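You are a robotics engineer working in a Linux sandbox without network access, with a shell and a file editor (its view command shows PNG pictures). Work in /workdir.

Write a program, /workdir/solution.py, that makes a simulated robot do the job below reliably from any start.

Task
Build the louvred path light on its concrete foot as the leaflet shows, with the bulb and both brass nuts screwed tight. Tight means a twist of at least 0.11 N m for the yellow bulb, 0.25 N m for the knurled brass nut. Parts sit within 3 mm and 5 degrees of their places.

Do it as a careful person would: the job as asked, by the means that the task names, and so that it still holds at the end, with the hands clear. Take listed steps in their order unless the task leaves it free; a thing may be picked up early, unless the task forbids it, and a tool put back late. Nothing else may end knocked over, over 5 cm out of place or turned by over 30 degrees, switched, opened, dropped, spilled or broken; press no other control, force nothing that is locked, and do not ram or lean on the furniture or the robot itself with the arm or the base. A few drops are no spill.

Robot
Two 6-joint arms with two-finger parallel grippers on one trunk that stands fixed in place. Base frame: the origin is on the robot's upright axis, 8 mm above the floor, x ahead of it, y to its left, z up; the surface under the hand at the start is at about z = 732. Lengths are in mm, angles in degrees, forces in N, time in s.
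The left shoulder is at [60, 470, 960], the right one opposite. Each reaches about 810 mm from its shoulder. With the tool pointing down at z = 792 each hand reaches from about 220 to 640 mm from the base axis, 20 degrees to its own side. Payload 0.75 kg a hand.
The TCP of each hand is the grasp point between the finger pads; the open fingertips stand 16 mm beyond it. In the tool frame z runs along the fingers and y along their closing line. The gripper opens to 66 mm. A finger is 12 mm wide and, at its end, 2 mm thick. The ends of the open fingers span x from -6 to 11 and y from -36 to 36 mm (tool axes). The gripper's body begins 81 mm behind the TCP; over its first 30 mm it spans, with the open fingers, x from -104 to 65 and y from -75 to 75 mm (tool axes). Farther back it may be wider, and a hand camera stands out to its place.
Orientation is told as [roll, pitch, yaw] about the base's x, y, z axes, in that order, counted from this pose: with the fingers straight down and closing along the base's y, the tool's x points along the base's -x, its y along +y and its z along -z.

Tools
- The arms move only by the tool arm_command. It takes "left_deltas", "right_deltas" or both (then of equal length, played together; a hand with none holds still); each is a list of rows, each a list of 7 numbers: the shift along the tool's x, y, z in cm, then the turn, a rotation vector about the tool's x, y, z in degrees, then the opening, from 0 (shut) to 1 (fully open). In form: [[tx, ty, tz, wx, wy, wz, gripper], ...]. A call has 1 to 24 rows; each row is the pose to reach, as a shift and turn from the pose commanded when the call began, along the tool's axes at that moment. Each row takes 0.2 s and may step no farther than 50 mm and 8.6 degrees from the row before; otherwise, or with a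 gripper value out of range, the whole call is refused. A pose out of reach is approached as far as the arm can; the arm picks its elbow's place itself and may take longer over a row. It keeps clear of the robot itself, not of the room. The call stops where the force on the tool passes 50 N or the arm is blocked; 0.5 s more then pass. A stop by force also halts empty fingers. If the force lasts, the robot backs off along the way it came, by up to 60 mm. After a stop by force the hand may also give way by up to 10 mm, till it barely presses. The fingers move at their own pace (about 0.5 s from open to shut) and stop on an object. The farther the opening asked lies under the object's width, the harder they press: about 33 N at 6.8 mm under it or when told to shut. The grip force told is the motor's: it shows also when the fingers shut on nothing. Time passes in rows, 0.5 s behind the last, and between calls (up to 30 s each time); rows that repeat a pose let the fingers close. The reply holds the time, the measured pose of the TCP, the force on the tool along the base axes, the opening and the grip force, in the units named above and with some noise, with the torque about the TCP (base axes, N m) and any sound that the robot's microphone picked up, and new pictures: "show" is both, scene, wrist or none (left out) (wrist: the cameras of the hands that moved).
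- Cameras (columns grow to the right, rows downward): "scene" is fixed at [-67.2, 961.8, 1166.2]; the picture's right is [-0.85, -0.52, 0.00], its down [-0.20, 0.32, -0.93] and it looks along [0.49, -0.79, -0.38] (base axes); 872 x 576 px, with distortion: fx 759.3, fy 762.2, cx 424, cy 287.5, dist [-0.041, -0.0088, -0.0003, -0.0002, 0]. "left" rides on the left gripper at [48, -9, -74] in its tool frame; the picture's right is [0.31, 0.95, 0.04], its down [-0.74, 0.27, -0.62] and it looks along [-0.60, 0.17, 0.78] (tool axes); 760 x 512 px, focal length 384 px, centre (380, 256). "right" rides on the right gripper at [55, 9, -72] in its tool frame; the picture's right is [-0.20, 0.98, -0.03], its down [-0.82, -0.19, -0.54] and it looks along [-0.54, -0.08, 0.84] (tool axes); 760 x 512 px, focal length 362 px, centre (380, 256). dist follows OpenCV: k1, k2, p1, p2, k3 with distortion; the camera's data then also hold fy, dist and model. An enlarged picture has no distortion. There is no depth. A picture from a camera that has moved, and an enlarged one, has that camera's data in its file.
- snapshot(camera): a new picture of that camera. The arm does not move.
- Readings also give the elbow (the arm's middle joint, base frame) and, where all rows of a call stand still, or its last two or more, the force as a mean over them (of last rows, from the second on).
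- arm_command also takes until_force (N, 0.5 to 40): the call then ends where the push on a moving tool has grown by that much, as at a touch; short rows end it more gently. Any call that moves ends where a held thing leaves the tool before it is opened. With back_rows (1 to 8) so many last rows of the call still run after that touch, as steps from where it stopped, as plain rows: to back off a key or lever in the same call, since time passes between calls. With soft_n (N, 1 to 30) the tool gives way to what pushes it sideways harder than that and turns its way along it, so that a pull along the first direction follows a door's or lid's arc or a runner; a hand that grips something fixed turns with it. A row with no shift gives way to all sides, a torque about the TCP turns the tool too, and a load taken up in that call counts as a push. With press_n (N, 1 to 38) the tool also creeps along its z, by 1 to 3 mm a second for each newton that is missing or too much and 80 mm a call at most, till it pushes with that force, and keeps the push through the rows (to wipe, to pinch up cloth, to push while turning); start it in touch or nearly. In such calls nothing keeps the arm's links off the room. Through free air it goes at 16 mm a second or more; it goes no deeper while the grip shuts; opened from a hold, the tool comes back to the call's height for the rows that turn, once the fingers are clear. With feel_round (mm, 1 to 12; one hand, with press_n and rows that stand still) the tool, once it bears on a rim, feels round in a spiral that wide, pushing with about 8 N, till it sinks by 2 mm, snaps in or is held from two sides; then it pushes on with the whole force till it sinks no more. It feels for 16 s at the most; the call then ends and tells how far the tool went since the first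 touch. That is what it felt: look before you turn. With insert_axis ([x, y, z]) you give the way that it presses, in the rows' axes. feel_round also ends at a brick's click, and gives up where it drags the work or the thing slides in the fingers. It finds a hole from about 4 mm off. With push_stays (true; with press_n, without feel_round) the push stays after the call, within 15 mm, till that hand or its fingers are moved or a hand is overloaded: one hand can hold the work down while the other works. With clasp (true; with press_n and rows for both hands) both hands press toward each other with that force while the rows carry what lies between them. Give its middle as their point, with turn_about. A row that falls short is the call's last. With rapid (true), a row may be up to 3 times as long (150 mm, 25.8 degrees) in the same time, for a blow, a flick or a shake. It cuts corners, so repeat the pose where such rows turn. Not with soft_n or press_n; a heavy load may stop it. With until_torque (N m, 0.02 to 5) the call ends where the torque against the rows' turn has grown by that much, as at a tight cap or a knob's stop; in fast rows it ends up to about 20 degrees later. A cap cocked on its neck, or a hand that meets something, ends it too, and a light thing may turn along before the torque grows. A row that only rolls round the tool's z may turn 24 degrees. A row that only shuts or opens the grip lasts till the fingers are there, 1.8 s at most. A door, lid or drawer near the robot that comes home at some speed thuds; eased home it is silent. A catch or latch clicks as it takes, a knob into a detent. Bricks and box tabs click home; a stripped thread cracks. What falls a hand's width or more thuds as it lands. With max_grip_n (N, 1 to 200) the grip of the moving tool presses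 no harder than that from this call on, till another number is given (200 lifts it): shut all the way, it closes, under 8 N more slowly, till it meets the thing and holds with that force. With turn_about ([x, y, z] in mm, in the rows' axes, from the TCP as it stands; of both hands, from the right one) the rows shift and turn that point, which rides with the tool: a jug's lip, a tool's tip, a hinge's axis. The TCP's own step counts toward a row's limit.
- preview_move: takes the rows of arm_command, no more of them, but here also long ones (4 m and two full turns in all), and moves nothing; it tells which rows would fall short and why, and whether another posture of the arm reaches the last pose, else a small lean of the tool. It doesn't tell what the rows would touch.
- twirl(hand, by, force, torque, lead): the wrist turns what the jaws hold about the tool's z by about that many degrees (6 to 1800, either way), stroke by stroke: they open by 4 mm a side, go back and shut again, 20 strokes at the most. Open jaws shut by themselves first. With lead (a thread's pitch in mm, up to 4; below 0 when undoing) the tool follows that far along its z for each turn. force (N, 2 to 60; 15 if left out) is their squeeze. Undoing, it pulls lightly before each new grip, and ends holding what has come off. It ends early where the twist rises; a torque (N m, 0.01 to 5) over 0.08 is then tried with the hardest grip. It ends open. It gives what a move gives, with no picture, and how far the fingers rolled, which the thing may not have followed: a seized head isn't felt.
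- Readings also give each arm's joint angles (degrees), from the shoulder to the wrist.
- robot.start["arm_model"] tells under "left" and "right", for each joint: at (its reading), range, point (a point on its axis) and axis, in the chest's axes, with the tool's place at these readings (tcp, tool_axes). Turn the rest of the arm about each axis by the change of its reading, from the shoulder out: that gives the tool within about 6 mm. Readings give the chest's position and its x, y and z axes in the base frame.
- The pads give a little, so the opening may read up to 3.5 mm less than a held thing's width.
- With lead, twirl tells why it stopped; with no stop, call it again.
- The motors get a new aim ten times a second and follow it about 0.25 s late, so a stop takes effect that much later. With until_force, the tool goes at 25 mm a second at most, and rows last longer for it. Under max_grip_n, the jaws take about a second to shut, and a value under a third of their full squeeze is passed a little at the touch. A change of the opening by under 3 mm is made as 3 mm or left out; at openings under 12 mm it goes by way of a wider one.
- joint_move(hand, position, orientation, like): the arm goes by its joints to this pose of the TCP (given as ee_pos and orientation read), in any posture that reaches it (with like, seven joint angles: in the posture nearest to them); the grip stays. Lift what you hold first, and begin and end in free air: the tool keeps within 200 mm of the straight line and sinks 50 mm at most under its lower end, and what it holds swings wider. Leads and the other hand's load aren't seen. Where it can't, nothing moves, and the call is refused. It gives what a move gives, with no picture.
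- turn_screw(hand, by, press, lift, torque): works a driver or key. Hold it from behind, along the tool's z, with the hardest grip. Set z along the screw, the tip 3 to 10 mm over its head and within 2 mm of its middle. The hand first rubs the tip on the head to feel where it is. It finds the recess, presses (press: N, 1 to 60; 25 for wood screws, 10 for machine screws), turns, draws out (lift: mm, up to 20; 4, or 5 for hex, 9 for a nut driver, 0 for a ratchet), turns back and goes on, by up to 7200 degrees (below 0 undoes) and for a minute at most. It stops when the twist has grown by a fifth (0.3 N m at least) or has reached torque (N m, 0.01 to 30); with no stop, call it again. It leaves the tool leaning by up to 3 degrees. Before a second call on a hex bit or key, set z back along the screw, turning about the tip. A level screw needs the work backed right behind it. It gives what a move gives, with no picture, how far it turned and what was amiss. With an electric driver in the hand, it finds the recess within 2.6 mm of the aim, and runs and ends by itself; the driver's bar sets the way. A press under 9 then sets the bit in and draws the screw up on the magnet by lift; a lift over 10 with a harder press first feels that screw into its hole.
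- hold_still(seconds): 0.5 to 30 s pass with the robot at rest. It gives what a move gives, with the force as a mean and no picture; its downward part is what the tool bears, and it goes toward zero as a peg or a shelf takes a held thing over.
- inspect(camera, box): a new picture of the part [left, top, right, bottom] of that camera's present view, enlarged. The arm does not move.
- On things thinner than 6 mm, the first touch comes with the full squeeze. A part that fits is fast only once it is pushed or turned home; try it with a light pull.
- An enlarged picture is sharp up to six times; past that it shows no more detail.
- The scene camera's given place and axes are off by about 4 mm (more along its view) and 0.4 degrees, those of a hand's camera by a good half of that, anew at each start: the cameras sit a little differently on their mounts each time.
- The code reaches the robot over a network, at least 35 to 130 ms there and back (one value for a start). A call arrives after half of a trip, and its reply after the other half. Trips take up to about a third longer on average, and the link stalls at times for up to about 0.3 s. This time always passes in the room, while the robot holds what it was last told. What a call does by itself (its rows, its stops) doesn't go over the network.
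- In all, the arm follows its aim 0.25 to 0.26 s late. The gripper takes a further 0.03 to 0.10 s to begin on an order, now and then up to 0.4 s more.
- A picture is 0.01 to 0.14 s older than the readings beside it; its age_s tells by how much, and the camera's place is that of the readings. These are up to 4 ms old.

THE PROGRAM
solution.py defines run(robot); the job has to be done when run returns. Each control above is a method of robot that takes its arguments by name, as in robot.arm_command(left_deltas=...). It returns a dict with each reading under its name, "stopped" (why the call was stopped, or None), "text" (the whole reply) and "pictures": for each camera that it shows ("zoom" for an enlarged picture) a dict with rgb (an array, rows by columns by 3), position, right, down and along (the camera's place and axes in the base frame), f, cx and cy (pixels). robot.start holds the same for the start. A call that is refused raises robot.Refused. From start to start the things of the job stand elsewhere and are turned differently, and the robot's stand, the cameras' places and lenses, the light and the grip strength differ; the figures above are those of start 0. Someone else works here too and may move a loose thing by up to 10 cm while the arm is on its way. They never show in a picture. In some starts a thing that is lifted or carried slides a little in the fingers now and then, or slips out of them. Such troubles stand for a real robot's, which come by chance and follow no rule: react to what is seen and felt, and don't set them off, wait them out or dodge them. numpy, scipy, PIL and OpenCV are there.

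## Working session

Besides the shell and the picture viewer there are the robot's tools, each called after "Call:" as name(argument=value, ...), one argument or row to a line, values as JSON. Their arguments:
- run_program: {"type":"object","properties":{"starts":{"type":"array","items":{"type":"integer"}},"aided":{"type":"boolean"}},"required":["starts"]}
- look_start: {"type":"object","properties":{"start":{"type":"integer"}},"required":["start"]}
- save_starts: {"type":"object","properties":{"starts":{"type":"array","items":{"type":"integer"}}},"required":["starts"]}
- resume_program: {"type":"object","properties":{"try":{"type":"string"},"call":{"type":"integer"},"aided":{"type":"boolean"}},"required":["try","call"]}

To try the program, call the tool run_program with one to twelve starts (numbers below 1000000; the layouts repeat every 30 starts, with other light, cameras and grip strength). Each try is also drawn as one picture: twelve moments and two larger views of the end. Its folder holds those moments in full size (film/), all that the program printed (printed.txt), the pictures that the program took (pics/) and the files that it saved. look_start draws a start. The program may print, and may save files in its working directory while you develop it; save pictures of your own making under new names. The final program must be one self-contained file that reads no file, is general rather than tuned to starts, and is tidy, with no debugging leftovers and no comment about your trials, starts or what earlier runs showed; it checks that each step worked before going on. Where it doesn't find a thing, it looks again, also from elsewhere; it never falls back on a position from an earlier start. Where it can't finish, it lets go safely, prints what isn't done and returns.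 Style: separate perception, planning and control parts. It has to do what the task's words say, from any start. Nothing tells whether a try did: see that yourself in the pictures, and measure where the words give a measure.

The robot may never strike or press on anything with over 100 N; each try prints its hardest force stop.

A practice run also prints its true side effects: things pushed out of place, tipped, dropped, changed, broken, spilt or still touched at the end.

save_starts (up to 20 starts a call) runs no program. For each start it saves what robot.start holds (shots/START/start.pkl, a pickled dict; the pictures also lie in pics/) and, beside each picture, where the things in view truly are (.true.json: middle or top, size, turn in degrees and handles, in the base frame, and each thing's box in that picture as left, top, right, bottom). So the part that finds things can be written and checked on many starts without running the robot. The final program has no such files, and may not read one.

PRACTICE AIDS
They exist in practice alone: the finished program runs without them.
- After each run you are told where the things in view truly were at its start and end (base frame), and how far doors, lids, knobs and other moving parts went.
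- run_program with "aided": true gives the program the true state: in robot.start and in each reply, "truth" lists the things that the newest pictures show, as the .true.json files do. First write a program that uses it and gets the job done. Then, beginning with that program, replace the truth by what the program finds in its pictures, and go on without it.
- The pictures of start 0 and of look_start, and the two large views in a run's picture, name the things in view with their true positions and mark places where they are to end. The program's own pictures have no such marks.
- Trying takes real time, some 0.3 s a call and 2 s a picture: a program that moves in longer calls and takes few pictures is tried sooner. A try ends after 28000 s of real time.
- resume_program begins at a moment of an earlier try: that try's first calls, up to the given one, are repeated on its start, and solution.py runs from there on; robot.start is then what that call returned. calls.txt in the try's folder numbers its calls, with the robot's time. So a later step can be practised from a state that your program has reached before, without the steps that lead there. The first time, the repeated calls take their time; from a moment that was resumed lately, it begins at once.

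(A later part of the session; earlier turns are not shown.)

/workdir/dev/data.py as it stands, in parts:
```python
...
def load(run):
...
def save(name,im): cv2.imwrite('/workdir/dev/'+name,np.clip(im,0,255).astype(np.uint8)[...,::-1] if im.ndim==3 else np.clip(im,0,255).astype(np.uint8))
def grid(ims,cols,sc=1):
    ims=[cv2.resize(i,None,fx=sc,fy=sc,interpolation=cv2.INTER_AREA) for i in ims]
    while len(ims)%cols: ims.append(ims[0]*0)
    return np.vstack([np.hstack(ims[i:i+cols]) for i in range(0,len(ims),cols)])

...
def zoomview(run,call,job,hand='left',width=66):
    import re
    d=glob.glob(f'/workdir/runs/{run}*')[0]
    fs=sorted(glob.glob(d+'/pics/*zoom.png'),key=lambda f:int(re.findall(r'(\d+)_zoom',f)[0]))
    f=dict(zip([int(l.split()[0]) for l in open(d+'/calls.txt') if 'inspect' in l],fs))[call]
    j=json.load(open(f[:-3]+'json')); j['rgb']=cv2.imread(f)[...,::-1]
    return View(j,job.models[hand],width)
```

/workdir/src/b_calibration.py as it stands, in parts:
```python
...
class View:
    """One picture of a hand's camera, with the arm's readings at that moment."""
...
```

View /workdir/dev/m.png

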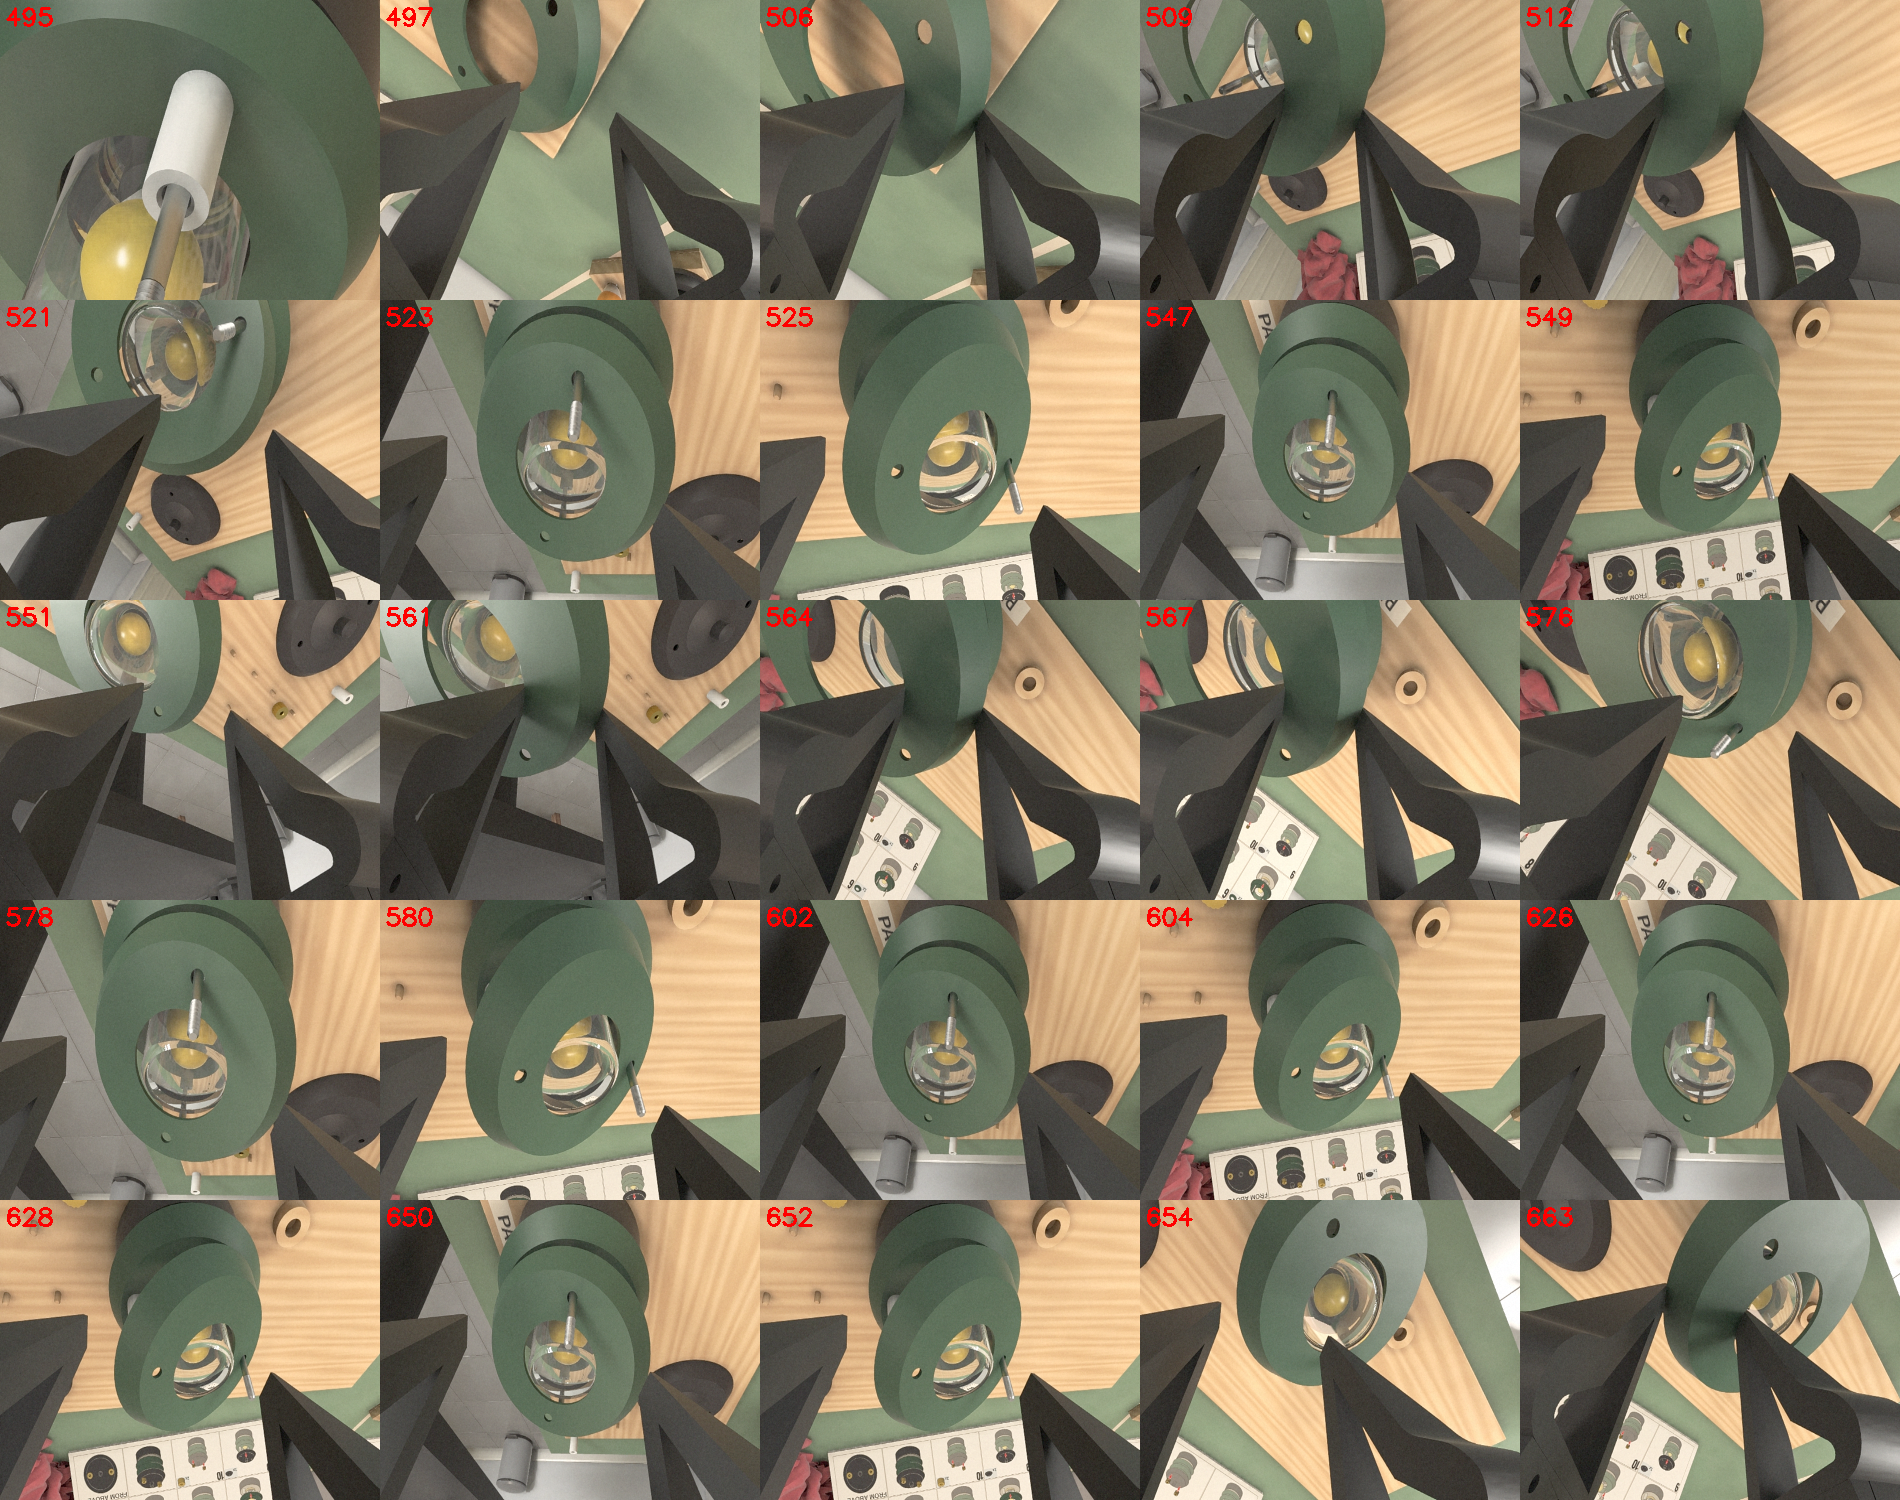

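```bash
cd /workdir/dev; cat > t1.py <<'E'
from data import *
import re
d='/workdir/runs/054_start31'
fs=sorted(glob.glob(d+'/pics/*zoom.png'),key=lambda f:int(re.findall(r'(\d+)_zoom',f)[0]))
m=dict(zip([int(l.split()[0]) for l in open(d+'/calls.txt') if 'inspect' in l],fs))
ims=[]
for c in m:
    if c>663 or 270<c<495:
        im=cv2.imread(m[c])[...,::-1]; im=(255*(im/255.)**0.7).astype(np.uint8)
        im=cv2.resize(im,(230,180),interpolation=cv2.INTER_AREA); cv2.putText(im,str(c),(5,25),0,0.7,(255,0,0),2); ims.append(im)
print(len(ims))
save('m.png',grid(ims,8))
E
python3 t1.py; sed -n 655,700p ../runs/054_start31/calls.txt | tr '\n' ';'; cat dbg.py; cat use
```

```text
47
655 1001.6 s arm_command;656 1002.6 s arm_command;657 1003.4 s arm_command;658 1004.2 s arm_command;659 1005.0 s arm_command;660 1006.5 s arm_command;661 1007.4 s arm_command;662 1008.6 s arm_command;663 1008.7 s inspect;664 1012.1 s arm_command;665 1013.0 s joint_move;666 1013.8 s joint_move;667 1016.5 s arm_command;668 1019.3 s arm_command;669 1022.7 s arm_command;670 1023.9 s arm_command;671 1026.2 s arm_command;672 1028.5 s arm_command;673 1030.5 s arm_command;674 1032.8 s arm_command;675 1035.0 s arm_command;676 1037.3 s arm_command;677 1039.1 s arm_command;678 1041.3 s arm_command;679 1043.0 s arm_command;680 1045.0 s arm_command;681 1047.3 s arm_command;682 1049.9 s arm_command;683 1052.0 s arm_command;684 1056.0 s arm_command;685 1058.5 s arm_command;686 1090.1 s arm_command;687 1092.7 s arm_command;688 1092.8 s inspect;689 1095.5 s arm_command;690 1095.6 s inspect;691 1101.6 s arm_command;692 1104.6 s arm_command;693 1108.3 s arm_command;694 1109.5 s arm_command;695 1111.8 s arm_command;696 1114.0 s arm_command;697 1116.0 s arm_command;698 1118.3 s arm_command;699 1120.5 s arm_command;700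 1122.8 s arm_command;np.set_printoptions(precision=1, suppress=True, linewidth=200)
DBG = dict(calls=0, snaps=0)
def say(*x):
    f = lambda v: '%.2f' % v if isinstance(v, (float, np.floating)) else '(' + ' '.join('%.1f' % a for a in np.ravel(v)) + ')' if isinstance(v, np.ndarray) else str(v)
    print(DBG['calls'], *map(f, x), file=open('log.txt', 'a'))
def state(a):
    h, r = a.hand, a.reply
    return 'w %s %s F%s T%s %s' % (a.width, r[h + '_finger_force'], r[h + '_contact_force'], r[h + '_wrist_torque'], [l[:90] for l in r['text'].split('\n') if not l.startswith(('left','right','chest','clock'))] or '')
def snap(v, parts, size=320):
    import os; os.makedirs('snaps', exist_ok=True); DBG['snaps'] += 1
    p = parts[0]; c = v.project(p.centre); l = apply(inverse(v.pose), p.centre); r = min(1.15 * v.focal * (p.size + 6) * norm(l) / l[2] ** 2, 0.55 * v.rgb.shape[1]); k = size / 2 / r
    A = np.array([[k, 0, size / 2 - k * c[0]], [0, k, size / 2 - k * c[1]]]); im = cv2.warpAffine((255 * (v.rgb / 255.) ** 0.7).astype(np.uint8), A, (size, size), flags=cv2.INTER_CUBIC)
    for q in parts:
        for u in (v.project(visible_contour(q, v, [o for o in parts if o is not q and o.shape is not JAR])[0]) * k + A[:, 2]).round().astype(int):
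            if 0 <= u[0] < size and 0 <= u[1] < size: im[u[1], u[0] - 1:u[0] + 1] = (255, 0, 0)
    cv2.putText(im, str(DBG['snaps']), (3, 18), 0, .6, (0, 255, 255), 2); cv2.imwrite('snaps/%d.png' % DBG['snaps'], im[..., ::-1])
    return '#%d' % DBG['snaps']
import pickle, glob, sys, types
class Counted:
    def __init__(s, r): s.r = r
    def __getattr__(s, n):
        f = getattr(s.r, n)
        if n in ('start', 'Refused'): return f
        def g(**k):
            r = f(**k); DBG['calls'] += 1; return r
        return g
def dump_survey():
    import os
    pickle.dump(({}, DBG.pop('log')), open('log.pkl' if not os.path.exists('log.pkl') else 'log%d.pkl' % DBG['calls'], 'wb'))
def mark(job, name=None):
    class P(pickle.Pickler):
        def persistent_id(s, o): return o.name if isinstance(o, Shape) else 'robot' if isinstance(o, Counted) else None
    P(open('state%d.pkl' % DBG['calls'], 'wb')).dump(job); say('MARK', name) if name else say('MARK', job.to_do[0].shape.name, 't', job.worker.reply['clock'])
def load_state(run, call, robot=None):
    SH = {s.name: s for s in (FOOT, JAR, RING, HOOD, TUBE, NUT, BULB, PEG, HOLDER)}
    class U(pickle.Unpickler):
        def persistent_load(s, n): return SH.get(n, robot)
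    return U(open(glob.glob(f'/workdir/runs/{run}*/state{call}.pkl')[0], 'rb')).load()
RESUME = None
def resumed(robot):
    DBG['calls'] = RESUME[-1]; job = load_state(*RESUME[:2], robot)
    for a in job.arms.values(): a.press = np.zeros(3)
    if len(RESUME) > 2:
        for a in job.arms.values(): a.take(robot.start); a.settle(forward(a.hand, a.readings), a.readings, False); a.opening = a.width
        job.stale = True
    job.to_do = job.to_do[:DBG.get('steps')]
    return job
def truth(arm, names=('foot', 'nut')):
    if not DBG.get('truth'): return ''
    names = DBG['truth']; r = arm.robot.snapshot(camera='scene')
    return ' '.join('%s%s/%s/%s' % (t['name'].split()[-1], t['centre'], t['yaw'], t.get('tilt')) for t in r.get('truth') or [] if 'size' in t and t['name'].split()[-1] in names and t['centre'][2] > 790).replace('.0', '')
Job.surveys = 0
Bench.clutter = np.zeros((0, 3))
#!/bin/bash
# builds, and points solution.py at the debug build; optional: run and call to resume
cd /workdir; dev/build.sh; python3 -c "import sys; sys.path.insert(0,'dev'); import sol" || exit
{ echo "import sys; sys.path.insert(0,'/workdir/dev')"; echo "import sol"; [ -n "$1" ] && echo "sol.RESUME=('$1',$2)"; echo "def run(robot): sol.run(robot)"; } > solution.py
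```

```bash
cd /workdir; cat src/f_grasps*; sed -n 95,221p src/a_shapes*
```

```text
# =====================================================================================
# Planning: grasps, transfers and screwing strokes
# =====================================================================================

APPROACH = 45.0   # the fingers come in straight over this distance
LIFT = 30.0       # and a part leaves and meets the bench straight over this one
HOVER = 22.0      # a part is lined up this far above its guide
TOPPLING = 64.0   # let go on its rim at this tilt, a louvre or the hood falls right side up
LEAST_GAP = 1.2
NECK_IN_SIGHT = 53.0
STROKE_STEP = 5.0
WORK_REACH = 430.0  # the distance from the shoulder at which a hand is most nimble


@dataclass(frozen=True)
class Grip:
    """Where the fingers meet a part, and how far the tool may swing from its axis about their closing line."""
    height: float
    width: float
    depth: float
    swings: tuple
    offset: float = 0.0
    lean: float = 0.0
    spreads: bool = False
    cost: float = 0.0

    def pose(self, scale, swing, ahead=2.5):
        return (shift([0, scale * self.offset, scale * self.height]) @ turn("x", self.lean) @ turn("y", swing)
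                @ FINGERS_DOWN @ shift([-ahead, 0, -self.depth]))

    def opening(self, scale, margin):
        """The opening that leaves each finger that far off the part."""
        return min(scale * self.width + (-2 if self.spreads else 2) * margin, FULL_OPENING)


GRIPS = {
    FOOT: [Grip(52.0, 26.5, 12.0, (0, 60))],
    TUBE: [Grip(19.0, 15.0, 14.0, (0, 130)), Grip(14.1, 28.2, 14.0, (0, 0), lean=90.0, cost=1.0)],
    NUT: [Grip(8.5, 21.4, 13.0, (0, 110)), Grip(7.5, 15.0, 14.0, (0, 0), lean=90.0, cost=1.0)],
    BULB: [Grip(GLOBE_HEIGHT, 2 * GLOBE_RADIUS, 9.0, (0, 140))],
    JAR: [Grip(60.0, 53.2, 10.0, (0, 100)), Grip(28.0, 53.2, 10.0, (110, 180), cost=0.3)],
    HOOD: [Grip(34.5, 17.0, 13.0, (0, 60))],
    # A louvre's skirt is too slanted to pinch: hook under its rim where that stands free, or spread in its hole.
    RING: [Grip(8.4, 39.0, 12.0, (0, 40), offset=-46.5, lean=20.0),
           Grip(8.4, 39.0, 12.0, (0, 40), offset=46.5, lean=-20.0),
           Grip(13.0, 46.2, 12.0, (0, 20), spreads=True, cost=0.8),
           Grip(13.0, 44.0, 11.0, (30, 50), spreads=True, cost=4.0)],
}
SKIRT_GRIPS = {RING: Grip(5.0, 2.3, 13.0, (120, 180), offset=60.4, lean=30.0),
               HOOD: Grip(5.0, 2.3, 13.0, (120, 180), offset=62.4, lean=37.0)}


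def symmetries(part):
    """The motions that leave a part as it was, or as good for turning it over."""
    if part.shape.has_twins and not part.overturned:
        return turn("z", [0, 180])
    spins = turn("z", np.arange(0, 360, 15))
    if part.shape not in (TUBE, NUT):
        return spins
    return np.vstack([spins, shift(UP * part.scale * part.shape.height) @ turn("x", 180) @ spins])


def grasps_of(part):
    """Pairs of a grip and the tool's pose in the part's frame."""
    grips, spins = GRIPS[part.shape], np.arange(0, 180, 10) if part.shape.has_twins else [0]
    if part.overturned:
        grips, spins = [SKIRT_GRIPS[part.shape]], [0]
    return [(grip, turn("z", spin) @ grip.pose(part.scale, swing)) for grip in grips for spin in spins
            for swing in range(-170, 181, 10) if grip.swings[0] <= abs(swing) <= grip.swings[1]]


def posture_cost(model, tools, most_tilt=66):
    tilt = angle_between(tools[..., :3, 2], -UP)
    costs, fair = np.full(tilt.shape, np.inf), tilt < most_tilt
    joints = model.solve(tools[fair])
    costs[fair] = strain(joints) + np.nan_to_num(joints[:, 5] / 300) ** 2 + (tilt[fair] / 65) ** 3
    return costs


def gap_cost(gap):
    return np.inf if gap < LEAST_GAP else 0.12 * max(4.5 - gap, 0) ** 2


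@dataclass
class Hold:
    """A hand at a part: where part and tool are, the free pose before it, and the opening on the way."""
    hand: str
    grip: Grip
    pose: np.ndarray
    tool: np.ndarray
    before: np.ndarray
    opening: float
    cost: float


class Holds:
    """The ways for one arm to hold a part, by pose and grasp. Each is checked for room when first wanted.

    The ways lead from each pose to the free pose before it; without them the tool comes along its fingers.
    """

    def __init__(self, space, part, grasps, poses, ways=None):
        self.space, self.part, self.grasps, self.poses, self.ways = space, part, grasps, np.array(poses), ways
        self.local = symmetries(part) @ np.array([pose for _, pose in grasps])[:, None]
        own = [grip.cost + gap_cost(1 + gripper_distance(apply(inverse(pose), part.scale * part.shape.skin),
                                                         grip.opening(part.scale, 5))) for grip, pose in grasps]
        self.options = np.array([posture_cost(space.model, pose @ self.local, 90 if part.overturned else 66)
                                 for pose in self.poses])
        self.burden(np.reshape(own, (-1, 1)) / 2)
        self.checked = {}

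    def burden(self, costs):
        """Adds costs by pose, grasp and symmetry."""
        self.options += costs
        self.costs = self.options.min(2)
        return self

    def confirm(self, place, grasp):
        """The cheapest hold, if it was checked before; else checks it, which may raise its cost, and gives None."""
        key = place, grasp, self.options[place, grasp].argmin()
        if key in self.checked:
            return self.checked[key]
        grip, tool = self.grasps[grasp][0], self.poses[place] @ self.local[key[1:]]
        way = -APPROACH * tool[:3, 2] if self.ways is None else self.ways[place]
        tools = shift(np.linspace(0, way, int(norm(way) / 14) + 2)) @ tool
        gap, opening = -np.inf, None
        for margin in (5.5, 3.2):
            trial = replace(self.space, opening=grip.opening(self.part.scale, margin))
            room = min(trial.way_gap(tools), margin)
            gap, opening = (room, trial.opening) if room > gap else (gap, opening)
            if not -2 < room < 3.2:
                break
        self.options[key] += gap_cost(gap)
        self.costs[place, grasp] = self.options[place, grasp].min()
        self.checked[key] = Hold(self.space.model.hand, grip, self.poses[place], tool, tools[-1], opening,
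                                 self.options[key])
        return None


def cheapest(costs):
    return np.unravel_index(costs.argmin(), costs.shape)


def settled(part):
    """The part's pose, spun (where that changes nothing) so that one closing line of its grasps is level."""
    if part.shape.has_twins or abs(part.axis[2]) > 0.95:
        return part.pose
    return pose_along(part.axis, part.pose[:3, 3], UP)


def resting_poses(scene, part):
    """Poses in which the part can be set down on free patches of the board, with a cost for tight ones."""
    bench, radius, length = scene.bench, part.scale * part.shape.radius, part.scale * part.shape.height
    spots = apply(bench.board, lattice(np.arange(-120, 121, 12), np.arange(-300, 301, 12), [0]))
    lane = np.linspace(scene.foot.pose[:3, 3], scene.station[:3, 3], 10)[:, None] + 20 * UP
    points = np.vstack([scene.points(part), *(lane + 35 * circle(12)), *(lane + 72 * circle(40))])
    room = cKDTree(points[points[:, 2] > bench.top + 2, :2]).query(spots[:, :2])[0] - radius
    room = np.minimum(room, 1.5 * (bench.inset(spots) - min(radius, 22))) + 25 * part.overturned
    chosen = []
    for i in np.argsort(-room):
        if room[i] > 7 and all(norm(spots[i] - spots[j]) > 45 for j in chosen):
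            chosen.append(i)
    if part.overturned:
        leaning = shift([-radius, 0, 0]) @ turn("y", -TOPPLING) @ shift([radius, 0, 0])
        return ([shift(spots[i]) @ pose for i in chosen for pose in turn("z", np.arange(0, 360, 20)) @ leaning],
                np.repeat(60 / room[chosen], 18))
    standing = [] if part.shape is BULB else turn("z", np.arange(0, 180, 20) if part.shape.has_twins else [0])
    lying = [] if part.shape.has_twins else (turn("z", np.arange(0, 180 if part.shape in (TUBE, NUT) else 360, 45))
                                             @ shift([length / 2, 0, radius]) @ turn("y", -90))
    options = [(shift(spots[i]) @ pose, cost + 8 / (room[i] - reach)) for i in chosen
               for poses, cost, reach in ((standing, 0, 0), (lying, 1, max(length / 2 - radius, 0)))
               for pose in poses if room[i] - reach > 7]
    return [pose for pose, _ in options], np.array([cost for _, cost in options])


def seat_holds(space, scene, part, seat, grasps):
    """The holds in which a part can be let go at its seat; one that slides down its guide may be let go higher."""
    foot, heights = scene.foot, [seat.height]
    if seat.shape is TUBE:
        heights = np.arange(seat.height, ROD_TOP - 14, 12.0)
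    elif seat.shape is RING:
        heights = seat.entry - np.array([8.0, 6.5, 5.0])
    elif seat.shape in THREADS:
        heights = [seat.height + THREADS[seat.shape].length - 1]
    start = HOVER + (SOCKET_TOP + BULB.height - 20 if seat.shape is JAR else seat.entry)
    holds = Holds(space, part, grasps, [seat.pose(foot, height) for height in heights],
                  [foot.scale * (start - height) * foot.axis for height in heights])
    if seat.shape is BULB:  # the camera has to see its neck past the globe
        eyes = np.array([pose @ space.model.mount() for _, pose in grasps])[:, :3, 3]
        holds.burden(np.where(angle_between(eyes - UP * GLOBE_HEIGHT, UP) < NECK_IN_SIGHT, np.inf, 0)[:, None])
    return holds.burden(np.subtract(heights, heights[0])[:, None, None] / 30)


class Itinerary:
    """Plans a part's way to its seat: straight there, or by way of a resting place where it is grasped anew."""

    DETOUR = 1.2
    UNPROVEN = 12.0

    def __init__(self, scene, models, worker, part, seat):
        self.scene, self.worker, self.part, self.seat = scene, worker, part, None if part.overturned else seat
        self.spaces = {hand: Space(model, scene.bench, scene.points(part)) for hand, model in models.items()}
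        self.grasps = grasps_of(part)

    def at_seat(self, grasps):
        return seat_holds(self.spaces[self.worker], self.scene, self.part, self.seat, grasps)

    @cached_property
    def mounts(self):
        return self.at_seat(self.grasps)

    @cached_property
    def rests(self):
        return resting_poses(self.scene, self.part)

    @cached_property
    def regrasps(self):
        return Holds(self.spaces[self.worker], self.part, self.grasps, self.rests[0])

    @staticmethod
    def straight(picks, mounts):
        """The cheapest pick (if any is wanted) and mount with one grasp, as (cost, pick, mount)."""
        for _ in range(3000):
            costs = mounts.costs + (picks.costs if picks else 0)
            place, grasp = cheapest(costs)
            if not np.isfinite(costs[place, grasp]):
                break
            pick = picks.confirm(0, grasp) if picks else True
            if pick and (mount := mounts.confirm(place, grasp)):
                return costs[place, grasp], pick, mount
        return np.inf, None, None

    def by_rest(self, hand, picks, grasps):
        """The cheapest pick (if any is wanted) and rest, counting the way on from there, as (cost, pick, rest)."""
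        poses, tightness = self.rests
        if not poses:
            return np.inf, None, None
        ways = None if self.part.overturned else [UP * LIFT] * len(poses)
        puts = Holds(self.spaces[hand], self.part, grasps, poses, ways).burden(tightness[:, None, None])
        rough = self.UNPROVEN + np.abs(norm(puts.poses[:, :2, 3] - SHOULDER[self.worker][:2]) - 450) / 60
        for _ in range(4000):
            onward = self.regrasps.costs + (self.mounts.costs.min(0) if self.seat else 0)
            costs = puts.costs + (picks.costs if picks else 0) + np.minimum(onward.min(1), rough)[:, None]
            place, grasp = cheapest(costs)
            if not np.isfinite(costs[place, grasp]):
                break
            pick, again = picks.confirm(0, grasp) if picks else True, onward[place].argmin()
            if not (pick and (put := puts.confirm(place, grasp))):
                continue
            if onward[place, again] > rough[place] or self.regrasps.confirm(place, again) and (
                    not self.seat or self.mounts.confirm(self.mounts.costs[:, again].argmin(), again)):
                return costs[place, grasp] + self.DETOUR, pick, put
        return np.inf, None, None

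    def first_leg(self, shunned=()):
        """The pick to begin with and whether it leads straight to the seat; None if the part cannot be grasped."""
        poses = [settled(self.part)]
        picks = {hand: Holds(space, self.part, self.grasps, poses) for hand, space in self.spaces.items()}
        for failed in shunned:
            holds = picks[failed.hand]
            tools = (holds.poses[0] @ holds.local)[..., :3, :3]
            holds.burden(1.5 * np.exp(4 * ((tools * failed.tool[:3, :3]).sum((-1, -2)) - 3)))
        legs = [(*self.straight(picks[self.worker], self.mounts), True)] if self.seat else []
        if not legs or legs[0][0] > 3.0:
            legs += [(*self.by_rest(hand, holds, self.grasps), False) for hand, holds in picks.items()
                     if np.isfinite(holds.costs).any()]
        cost, pick, _, direct = min(legs, key=lambda leg: leg[0], default=(np.inf, None, None, False))
        return cost, pick, direct


def distance_from_way(points, start, ends):
    """The least level distance of some points from the straight way to each end."""
    offsets, ways = points[:, :2] - start[:2], ends[:, :2] - start[:2]
    shares = np.clip(ways @ offsets.T / (norm(ways)[:, None] ** 2 + 1e-6), 0, 1)
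    return norm(offsets - shares[..., None] * ways[:, None]).min(1)


def plan_station(scene, hand):
    """Where on the board the hand can work on the foot from straight above, and the parts that lie in the way."""
    bench, foot = scene.bench, scene.foot
    start, radius = foot.pose[:3, 3], foot.scale * FOOT.radius
    spots = apply(bench.board, lattice(np.arange(-90, 91, 10), np.arange(-100, 261, 10), [0]))
    if foot.axis[2] > 0.999 and bench.inset(start) > 35:
        spots = np.vstack([start, spots])
    length = norm(spots - start)
    reach = norm((spots - SHOULDER[hand])[:, :2]) - WORK_REACH
    costs = (reach / 55) ** 2 + np.maximum(reach - 75, 0) / 4 + length / 200 + (length > 0)
    loose, blocks = scene.loose(), []
    for part in loose + bench.fixtures:
        now = distance_from_way(part.skin, start, start[None])[0]
        blocks.append(distance_from_way(part.skin, start, spots) < min(radius + 7, now - 0.5))
        room = cKDTree(part.skin[:, :2]).query(spots[:, :2])[0] - radius
        clearing = 14 if part.shape.has_twins else 2.5  # there is seldom a free patch for a louvre or the hood
        costs += np.where(blocks[-1], clearing, np.clip(1.5 - room / 23, 0, 1.5)) if part in loose else 99 * blocks[-1]
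    best = costs.argmin()
    return pose_along(UP, spots[best], foot.pose[:3, 0]), [part for part, block in zip(loose, blocks) if block[best]]


def plan_slide(scene, model, station):
    """The hold on the foot's socket with which it can be slid to the station, or None."""
    foot, grip = scene.foot, GRIPS[FOOT][0]
    opening = grip.opening(foot.scale, 5)
    local = np.vstack(symmetries(foot) @ np.array([pose for _, pose in grasps_of(foot)])[:, None])
    costs = posture_cost(model, foot.pose @ local) + posture_cost(model, station @ local)
    space, holds = Space(model, scene.bench, scene.points(foot), opening), []
    for i in np.flatnonzero(np.isfinite(costs)):
        approach = local[i] @ shift(np.linspace(0, -APPROACH * UP, 4))
        approach = np.vstack([approach, raised(approach[-1], 30)[None], raised(approach[-1], 60)[None]])
        gap = min(gripper_distance(apply(inverse(tool), foot.scale * FOOT.skin), opening) for tool in approach)
        cost = costs[i] + gap_cost(gap)
        if cost < min((hold.cost for hold in holds), default=np.inf):
            way = [blend(foot.pose, station, t) @ local[i] for t in np.linspace(0, 1, 12)]
            if space.way_gap([*way, *foot.pose @ approach[:4], *station @ approach[:4]]) > 4:
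                holds.append(Hold(model.hand, grip, foot.pose, way[0], foot.pose @ approach[3], opening, cost))
    return holds[-1] if holds else None


def plan_stroke(space, part):
    """The tool's poses (in the part's frame) for a long clockwise stroke about the part's axis."""
    local = turn("z", np.arange(360, -360, -STROKE_STEP)) @ GRIPS[part.shape][0].pose(part.scale, 0, 0)
    joints = space.model.solve(part.pose @ local)
    fair = np.tile([abs(posture[5]) < 145 and space.arm_gap(posture) > 1.8 for posture in np.split(joints, 2)[0]], 2)
    runs, count = ndimage.label(fair)
    strokes = [np.flatnonzero(runs == n + 1) for n in range(count)]
    return local[max(strokes, key=lambda run: len(run) - np.abs(joints[run, 5]).max() / 90, default=[])[1:-1]]
        cosine = (r - upward / outward * (eye[2] - z)) / np.hypot(eye[0] - x, eye[1])
        grazed = np.abs(cosine) < 0.95
        for side in (-1, 1):
            a = np.arctan2(eye[1], eye[0] - x) + side * np.arccos(np.clip(cosine, -1, 1))
            points.append(np.column_stack([x + r * np.cos(a), r * np.sin(a), z])[grazed])
            across.append(np.column_stack([outward * np.cos(a), outward * np.sin(a), upward])[grazed])
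            twins.append(x[grazed] != 0)
        points = np.vstack(points)
        return points, np.vstack(across), np.concatenate(twins) | (points[:, 2] < self.neck)


def sleeve(radius, height, bore, chamfer):
    return [(bore, chamfer, 1), (bore + chamfer, 0, 1), (radius, 0, 1), (radius, height, 1),
            (bore + chamfer, height, 1), (bore, height - chamfer, 1)]


FOOT_TOP, COLLAR_TOP, SOCKET_TOP, ROD_TOP = 37.5, 47.0, 60.0, 137.0
PLATE_BOTTOM, PLATE_TOP = 14.0, 16.8
GLOBE_RADIUS, GLOBE_HEIGHT = 16.75, 37.3

FOOT = Shape("foot", [(0, 0, 0), (58.5, 0, 1), (58.5, FOOT_TOP, 1), (55.75, FOOT_TOP, 1), (28, FOOT_TOP, 1),
                      (28, COLLAR_TOP, 1), (26.1, COLLAR_TOP, 1), (26.1, FOOT_TOP, 0), (13.25, FOOT_TOP, 1),
                      (13.25, SOCKET_TOP, 1), (7.75, SOCKET_TOP, 1), (6.75, 59, 1), (6.75, 45, 0), (0, 45, 0)],
             twin=[(0, FOOT_TOP, 0), (2.6, FOOT_TOP, 0), (2.6, ROD_TOP - 1.2, 0), (1.4, ROD_TOP, 0), (0, ROD_TOP, 0)])
BULB = Shape("bulb", [(0, 0, 0), (2.7, 0, 0), (6, 4.5, 0), (6.1, 15.4, 1), (8.4, 17.6, 0), (12.7, 26.3, 1)]
             + [(GLOBE_RADIUS * np.cos(a), GLOBE_HEIGHT + GLOBE_RADIUS * np.sin(a), 0)
                for a in np.radians(np.arange(-30, 91, 10))], neck=27.0)
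JAR = Shape("jar", [(22, 0, 0), (24.3, 0, 1), (24.3, 11, 0), (26.6, 17, 0), (26.6, 84, 1), (24.3, 86.3, 1),
                    (0, 86.3, 0), (0, 83, 0), (22, 83, 0)])
TUBE = Shape("tube", sleeve(7.5, 28.2, 3.25, 1.0))
NUT = Shape("nut", sleeve(10.7, 15.0, 2.85, 1.05))
ROD_HOLE = [(4.0, PLATE_TOP, 0), (3.5, PLATE_TOP, 1), (3.5, PLATE_TOP - 0.4, 0)]
RING = Shape("ring", [(28.5, PLATE_BOTTOM, 1), (53.5, PLATE_BOTTOM, 1), (62, 0, 0), (64.6, 0, 1),
                      (55.5, PLATE_TOP, 1), (28.5, PLATE_TOP, 1), (28.5, PLATE_BOTTOM, 0)], twin=ROD_HOLE)
HOOD = Shape("hood", [(0, PLATE_BOTTOM, 0), (53.5, PLATE_BOTTOM, 1), (65, 0, 0), (67.5, 0, 1), (55.5, PLATE_TOP, 1),
                      (29.5, PLATE_TOP, 1), (8.5, 27.2, 1), (8.5, 42.2, 1), (5.75, 45, 1), (0, 45, 0)], twin=ROD_HOLE)
ROD_END = Shape("rod", [(2.9, 0, 0), (2.9, 13.1, 0), (2.0, 14, 1), (0, 14, 0)])
PEG = Shape("peg", [(0, 0, 0), (2.7, 0, 0), (2.7, 12, 1), (0, 12, 0)])
HOLDER = Shape("holder", sleeve(15.5, 11.0, 7.0, 0.2))

# The way to run down, the twist (N m) that counts as tight, and the grip (N) that cannot strip the thread.
Thread = namedtuple("Thread", "length turns tight safe_grip")
THREADS = {BULB: Thread(8.0, 3.0, 0.11, 18.0), NUT: Thread(5.0, 5.5, 0.25, FULL_GRIP)}

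BOARD_SIZE = np.array([290.0, 655.0, 11.3])
BOARD_FIXTURES = [(PEG, x, y) for x in (-93, -37) for y in (-269, -209, -162, -115)] + [(HOLDER, -98, 107)]


@dataclass(eq=False)
class Part:
    shape: Shape
    pose: np.ndarray
    scale: float
    riders: tuple = ()  # parts that are seen as one with it, posed in its frame

    @property
    def members(self):
        return [self] + [rider.at(self.pose @ rider.pose) for rider in self.riders]

    @property
    def axis(self):
        return self.pose[:3, 2]

    @property
    def centre(self):
        return self.point(self.shape.height / 2)

    @property
    def overturned(self):
        return self.shape.has_twins and self.axis[2] < 0

    @property
    def size(self):
        """Radius of a ball round it."""
        return self.scale * np.hypot(self.shape.radius, self.shape.height / 2)

    @property
    def skin(self):
        return apply(self.pose, self.shape.skin * self.scale)

    def point(self, height, side=0):
        """A point on its axis, or on that of a rod or hole (side -1 or 1)."""
        return apply(self.pose, self.scale * np.array([side * ROD_OFFSET, 0, height]))

    def local(self, points):
        return (points - self.pose[:3, 3]) @ self.pose[:3, :3] / self.scale

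    def distance(self, points):
        return self.scale * self.shape.distance(self.local(points))

    def at(self, pose):
        return replace(self, pose=pose)

    def hides(self, points, eye):
        """Which points it hides from the eye."""
        rays = unit(eye - points)
        middle = ((self.centre - points) * rays).sum(1)
        half = np.sqrt(np.maximum(self.size ** 2 + middle ** 2 - norm(self.centre - points) ** 2, 0))
        near = np.flatnonzero((half > 0) & (middle + half > 0))
        first = np.maximum(middle - half, 0.5)[near, None]
        depths = first + ((middle + half)[near, None] - first) * np.linspace(0, 1, 40) ** 1.5
        hidden = np.zeros(len(points), bool)
        hidden[near] = (self.distance(points[near, None] + depths[..., None] * rays[near, None]) < -0.3).any(1)
        return hidden


@dataclass(frozen=True)
class Seat:
    """A part's place on the foot: on which rod (0: in the middle), how high, and where it meets its guide."""
    shape: Shape
    side: int
    height: float
    entry: float

    def pose(self, foot, height=None):
        return make_pose(foot.pose[:3, :3], foot.point(self.height if height is None else height, self.side))


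def leaflet_seats():
    """The seats in the leaflet's order: bulb, jar, three times two tubes and a louvre or the hood, two nuts."""
    seats, level = [Seat(BULB, 0, 45.0, SOCKET_TOP - 2), Seat(JAR, 0, FOOT_TOP, COLLAR_TOP)], FOOT_TOP
    for plate in (RING, RING, HOOD):
        seats += [Seat(TUBE, side, level, ROD_TOP) for side in (-1, 1)]
        level += TUBE.height - PLATE_BOTTOM
        seats.append(Seat(plate, 0, level, ROD_TOP - PLATE_BOTTOM))
        level += PLATE_TOP
    return seats + [Seat(NUT, side, level, ROD_TOP) for side in (-1, 1)]
```

View /workdir/dev/m.png

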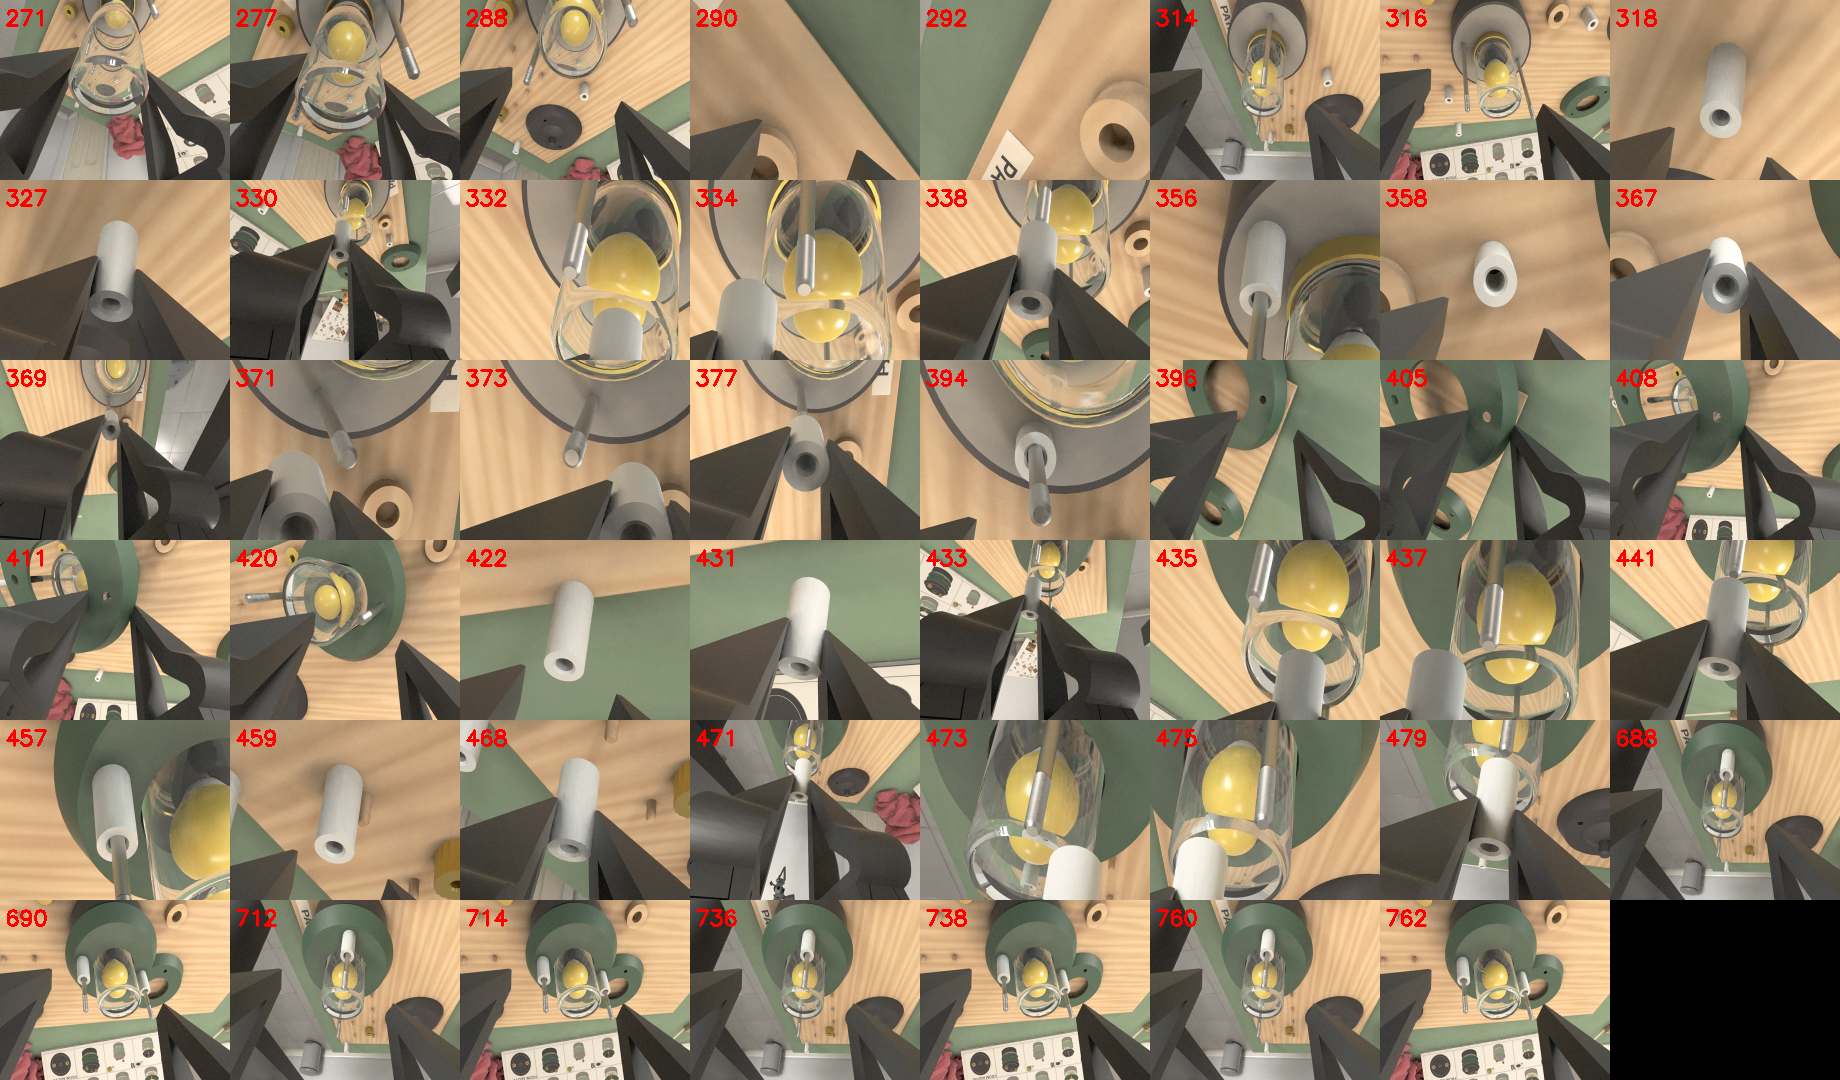

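```bash
cd /workdir/dev; cat >> data.py <<'E'
def picview(run,n,job,width=66):
    f=glob.glob(f'/workdir/runs/{run}*/pics/{n:03d}_*.png')[0]; hand=f[:-4].split('_')[-1]
    j=json.load(open(f[:-3]+'json')); j['rgb']=cv2.imread(f)[...,::-1]
    return View(j,job.models[hand],width)
E
ls ../runs/054_start31/pics | grep png | sort -n | tr '\n' ' ' | sed 's/\.png//g; s/_left/L/g; s/_right/R/g; s/_zoom/Z/g'; ls ../runs/053_start31; grep -n "class View" -A62 ../src/b_calibration.py
```

```text
000L 000R 000_scene 003L 003R 004L 004R 006L 006R 007L 007R 008L 008R 010L 010R 011L 011R 012L 012R 014L 014R 015L 015R 016L 016R 018L 018R 019L 019R 020L 020R 022L 022R 023L 023R 028Z 054Z 057Z 059Z 062Z 072Z 076Z 079Z 092Z 101Z 103Z 116Z 118Z 135Z 137Z 149Z 151Z 163Z 165Z 178Z 180Z 193Z 195Z 207Z 209Z 221Z 223Z 236Z 238Z 250Z 252Z 264Z 266Z 285Z 287Z 288Z 291Z 300Z 303Z 310Z 321Z 323Z 326Z 330L 330R 331L 331R 332L 332R 333L 333R 334L 334R 336L 336R 337L 337R 338L 338R 339L 339R 340L 340R 341L 341R 342L 342R 343L 343R 344L 344R 345L 345R 347L 347R 351Z 353Z 355Z 364Z 368Z 370Z 372Z 376Z 395Z 397Z 406Z 408Z 410Z 412Z 417Z 434Z 436Z 446Z 449Z 452Z 461Z 463Z 473Z 475Z 477Z 479Z 483Z 500Z 502Z 511Z 514Z 516Z 518Z 523Z 539Z 541Z 550Z 554Z 557Z 566Z 568Z 570Z 574L 574R 575L 575R 576L 576R 577L 577R 578L 578R 580L 580R 581L 581R 582L 582R 583L 583R 584L 584R 585L 585R 586L 586R 587L 587R 588L 588R 589L 589R 590L 590R 594Z 596Z 598Z 608Z 611Z 614Z 624Z 626Z 628Z 632L 632R 633L 633R 634L 634R 635L 635R 636L 636R 637L 637R 638L 638R 639L 639R 640L 640R 641L 641R 642L 642R 644L 644R 645L 645R 646L 646R 647L 647R 648L 648R 652Z 654Z 658L 658R 659L 659R 660L 660R 661L 661R 662L 662R 663L 663R 664L 664R 665L 665R 666L 666R 667L 667R 668L 668R 670L 670R 671L 671R 672L 672R 673L 673R 674L 674R 677Z 679Z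 683L 683R 684L 684R 685L 685R 687L 687R 688L 688R 689L 689R 690L 690R 691L 691R 692L 692R 693L 693R 694L 694R 695L 695R 696L 696R 697L 697R 698L 698R 699L 699R 702Z 704Z 706Z 716Z 723L 723R 724L 724R 725L 725R 726L 726R 727L 727R 728L 728R 729L 729R 730L 730R 731L 731R 732L 732R 733L 733R 734L 734R 735L 735R 736L 736R 737L 737R 739L 739R 742Z 744Z 748L 748R 749L 749R 751L 751R 752L 752R 753L 753R 754L 754R 755L 755R 756L 756R 757L 757R 758L 758R 759L 759R 760L 760R 761L 761R 762L 762R 763L 763R 764L 764R 768Z 770Z 774L 774R 775L 775R 776L 776R 777L 777R 778L 778R 779L 779R 780L 780R 781L 781R 782L 782R 783L 783R 784L 784R 785L 785R 786L 786R 787L 787R 788L 788R 789L 789R 793Z 795Z 799L 799R 800L 800R 801L 801R 802L 802R 803L 803R 804L 804R 805L 805R 806L 806R 807L 807R 808L 808R 809L 809R 810L 810R 811L 811R 812L 812R 813L 813R 814L 814R 818Z 820Z calls.txt
film
film.png
log.pkl
log.txt
log118.pkl
log143.pkl
log168.pkl
log193.pkl
log218.pkl
log243.pkl
log268.pkl
log293.pkl
log93.pkl
pics
printed.txt
snaps
solution.py
state123.pkl
state148.pkl
state173.pkl
state18.pkl
state198.pkl
state223.pkl
state248.pkl
state273.pkl
state298.pkl
state72.pkl
state98.pkl
11:class View:
12-    """One picture of a hand's camera, with the arm's readings at that moment."""
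13-
14-    def __init__(self, picture, model, opening):
15-        self.rgb = np.ascontiguousarray(picture["rgb"], np.uint8)
16-        self.levels = [cv2.GaussianBlur(self.rgb, (0, 0), 0.5)]
17-        for _ in range(3):
18-            self.levels.append(cv2.pyrDown(self.levels[-1]))
19-        self.edge_fields = {}
20-        self.told_focal = float(picture["f"])
21-        self.centre = np.array([picture["cx"], picture["cy"]], float) - 0.5
22-        self.model, self.opening = model, opening
23-        self.readings = solve_joints(model.hand, told_camera(picture) @ inverse(model.bracket))
24-        self.refresh()
25-        self.mask_fingers()
26-
27-    def refresh(self):
28-        self.pose = self.model.camera(self.readings)
29-        self.tool = self.pose @ inverse(self.model.mount())
30-        self.eye = self.pose[:3, 3]
31-        self.focal = self.told_focal * (1 + self.model.errors[-1])
32-
33-    def project(self, points):
34-        local = (points - self.eye) @ self.pose[:3, :3]
35-        return self.centre + self.focal * local[..., :2] / np.maximum(local[..., 2:], 1e-3)
36-
37-    def slope(self, points):
38-        """How the points' pixels move, per mm along the base's axes."""
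39-        return np.stack([self.project(points + 0.01 * d) - self.project(points) for d in np.eye(3)], -1) / 0.01
40-
41-    def rays(self, pixels):
42-        flat = (pixels - self.centre) / self.focal
43-        return unit(flat @ self.pose[:3, :2].T + self.pose[:3, 2])
44-
45-    def shows(self, pixels):
46-        """Which pixels lie in the picture and not on the fingers."""
47-        rows, cols = self.clear.shape
48-        u, v = np.moveaxis(np.rint(np.clip(pixels, -9, 9999)).astype(int), -1, 0)
49-        inside = (u >= 2) & (u < cols - 2) & (v >= 2) & (v < rows - 2)
50-        return inside & self.clear[np.clip(v, 0, rows - 1), np.clip(u, 0, cols - 1)]
51-
52-    def colours(self, pixels, level=0):
53-        flat = (pixels / 2 ** level).astype(np.float32).reshape(len(pixels), -1, 2)
54-        values = cv2.remap(self.levels[level], flat, None, cv2.INTER_LINEAR, borderMode=cv2.BORDER_REPLICATE)
55-        return values.reshape(pixels.shape[:-1] + (3,)).astype(np.float32)
56-
57-    def edge_field(self, level):
58-        """The edges as complex numbers: the size tells how clear one is, the angle is twice its direction."""
59-        if level not in self.edge_fields:
60-            image = np.sqrt(self.levels[level].astype(np.float32) + 5)
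61-            slopes = cv2.Sobel(image, -1, 1, 0) + 1j * cv2.Sobel(image, -1, 0, 1)
62-            edges = (slopes ** 2).sum(2) / ((np.abs(slopes) ** 2).sum(2) + 2.5 ** 2)
63-            self.edge_fields[level] = (edges * self.clear[::2 ** level, ::2 ** level]).astype(np.complex64)
64-        return self.edge_fields[level]
65-
66-    def mask_fingers(self):
67-        self.clear = np.ones(self.rgb.shape[:2], bool)
68-        self.leave_out(*(apply(self.tool, (piece + [0, self.opening / 2, 0]) * [1, side, 1])
69-                         for side, piece in itertools.product((-1, 1), FINGER_PIECES)))
70-
71-    def leave_out(self, *bodies):
72-        """Disregards what some convex bodies cover; each is given by points."""
73-        mask = np.ones(self.rgb.shape[:2], np.uint8)
```

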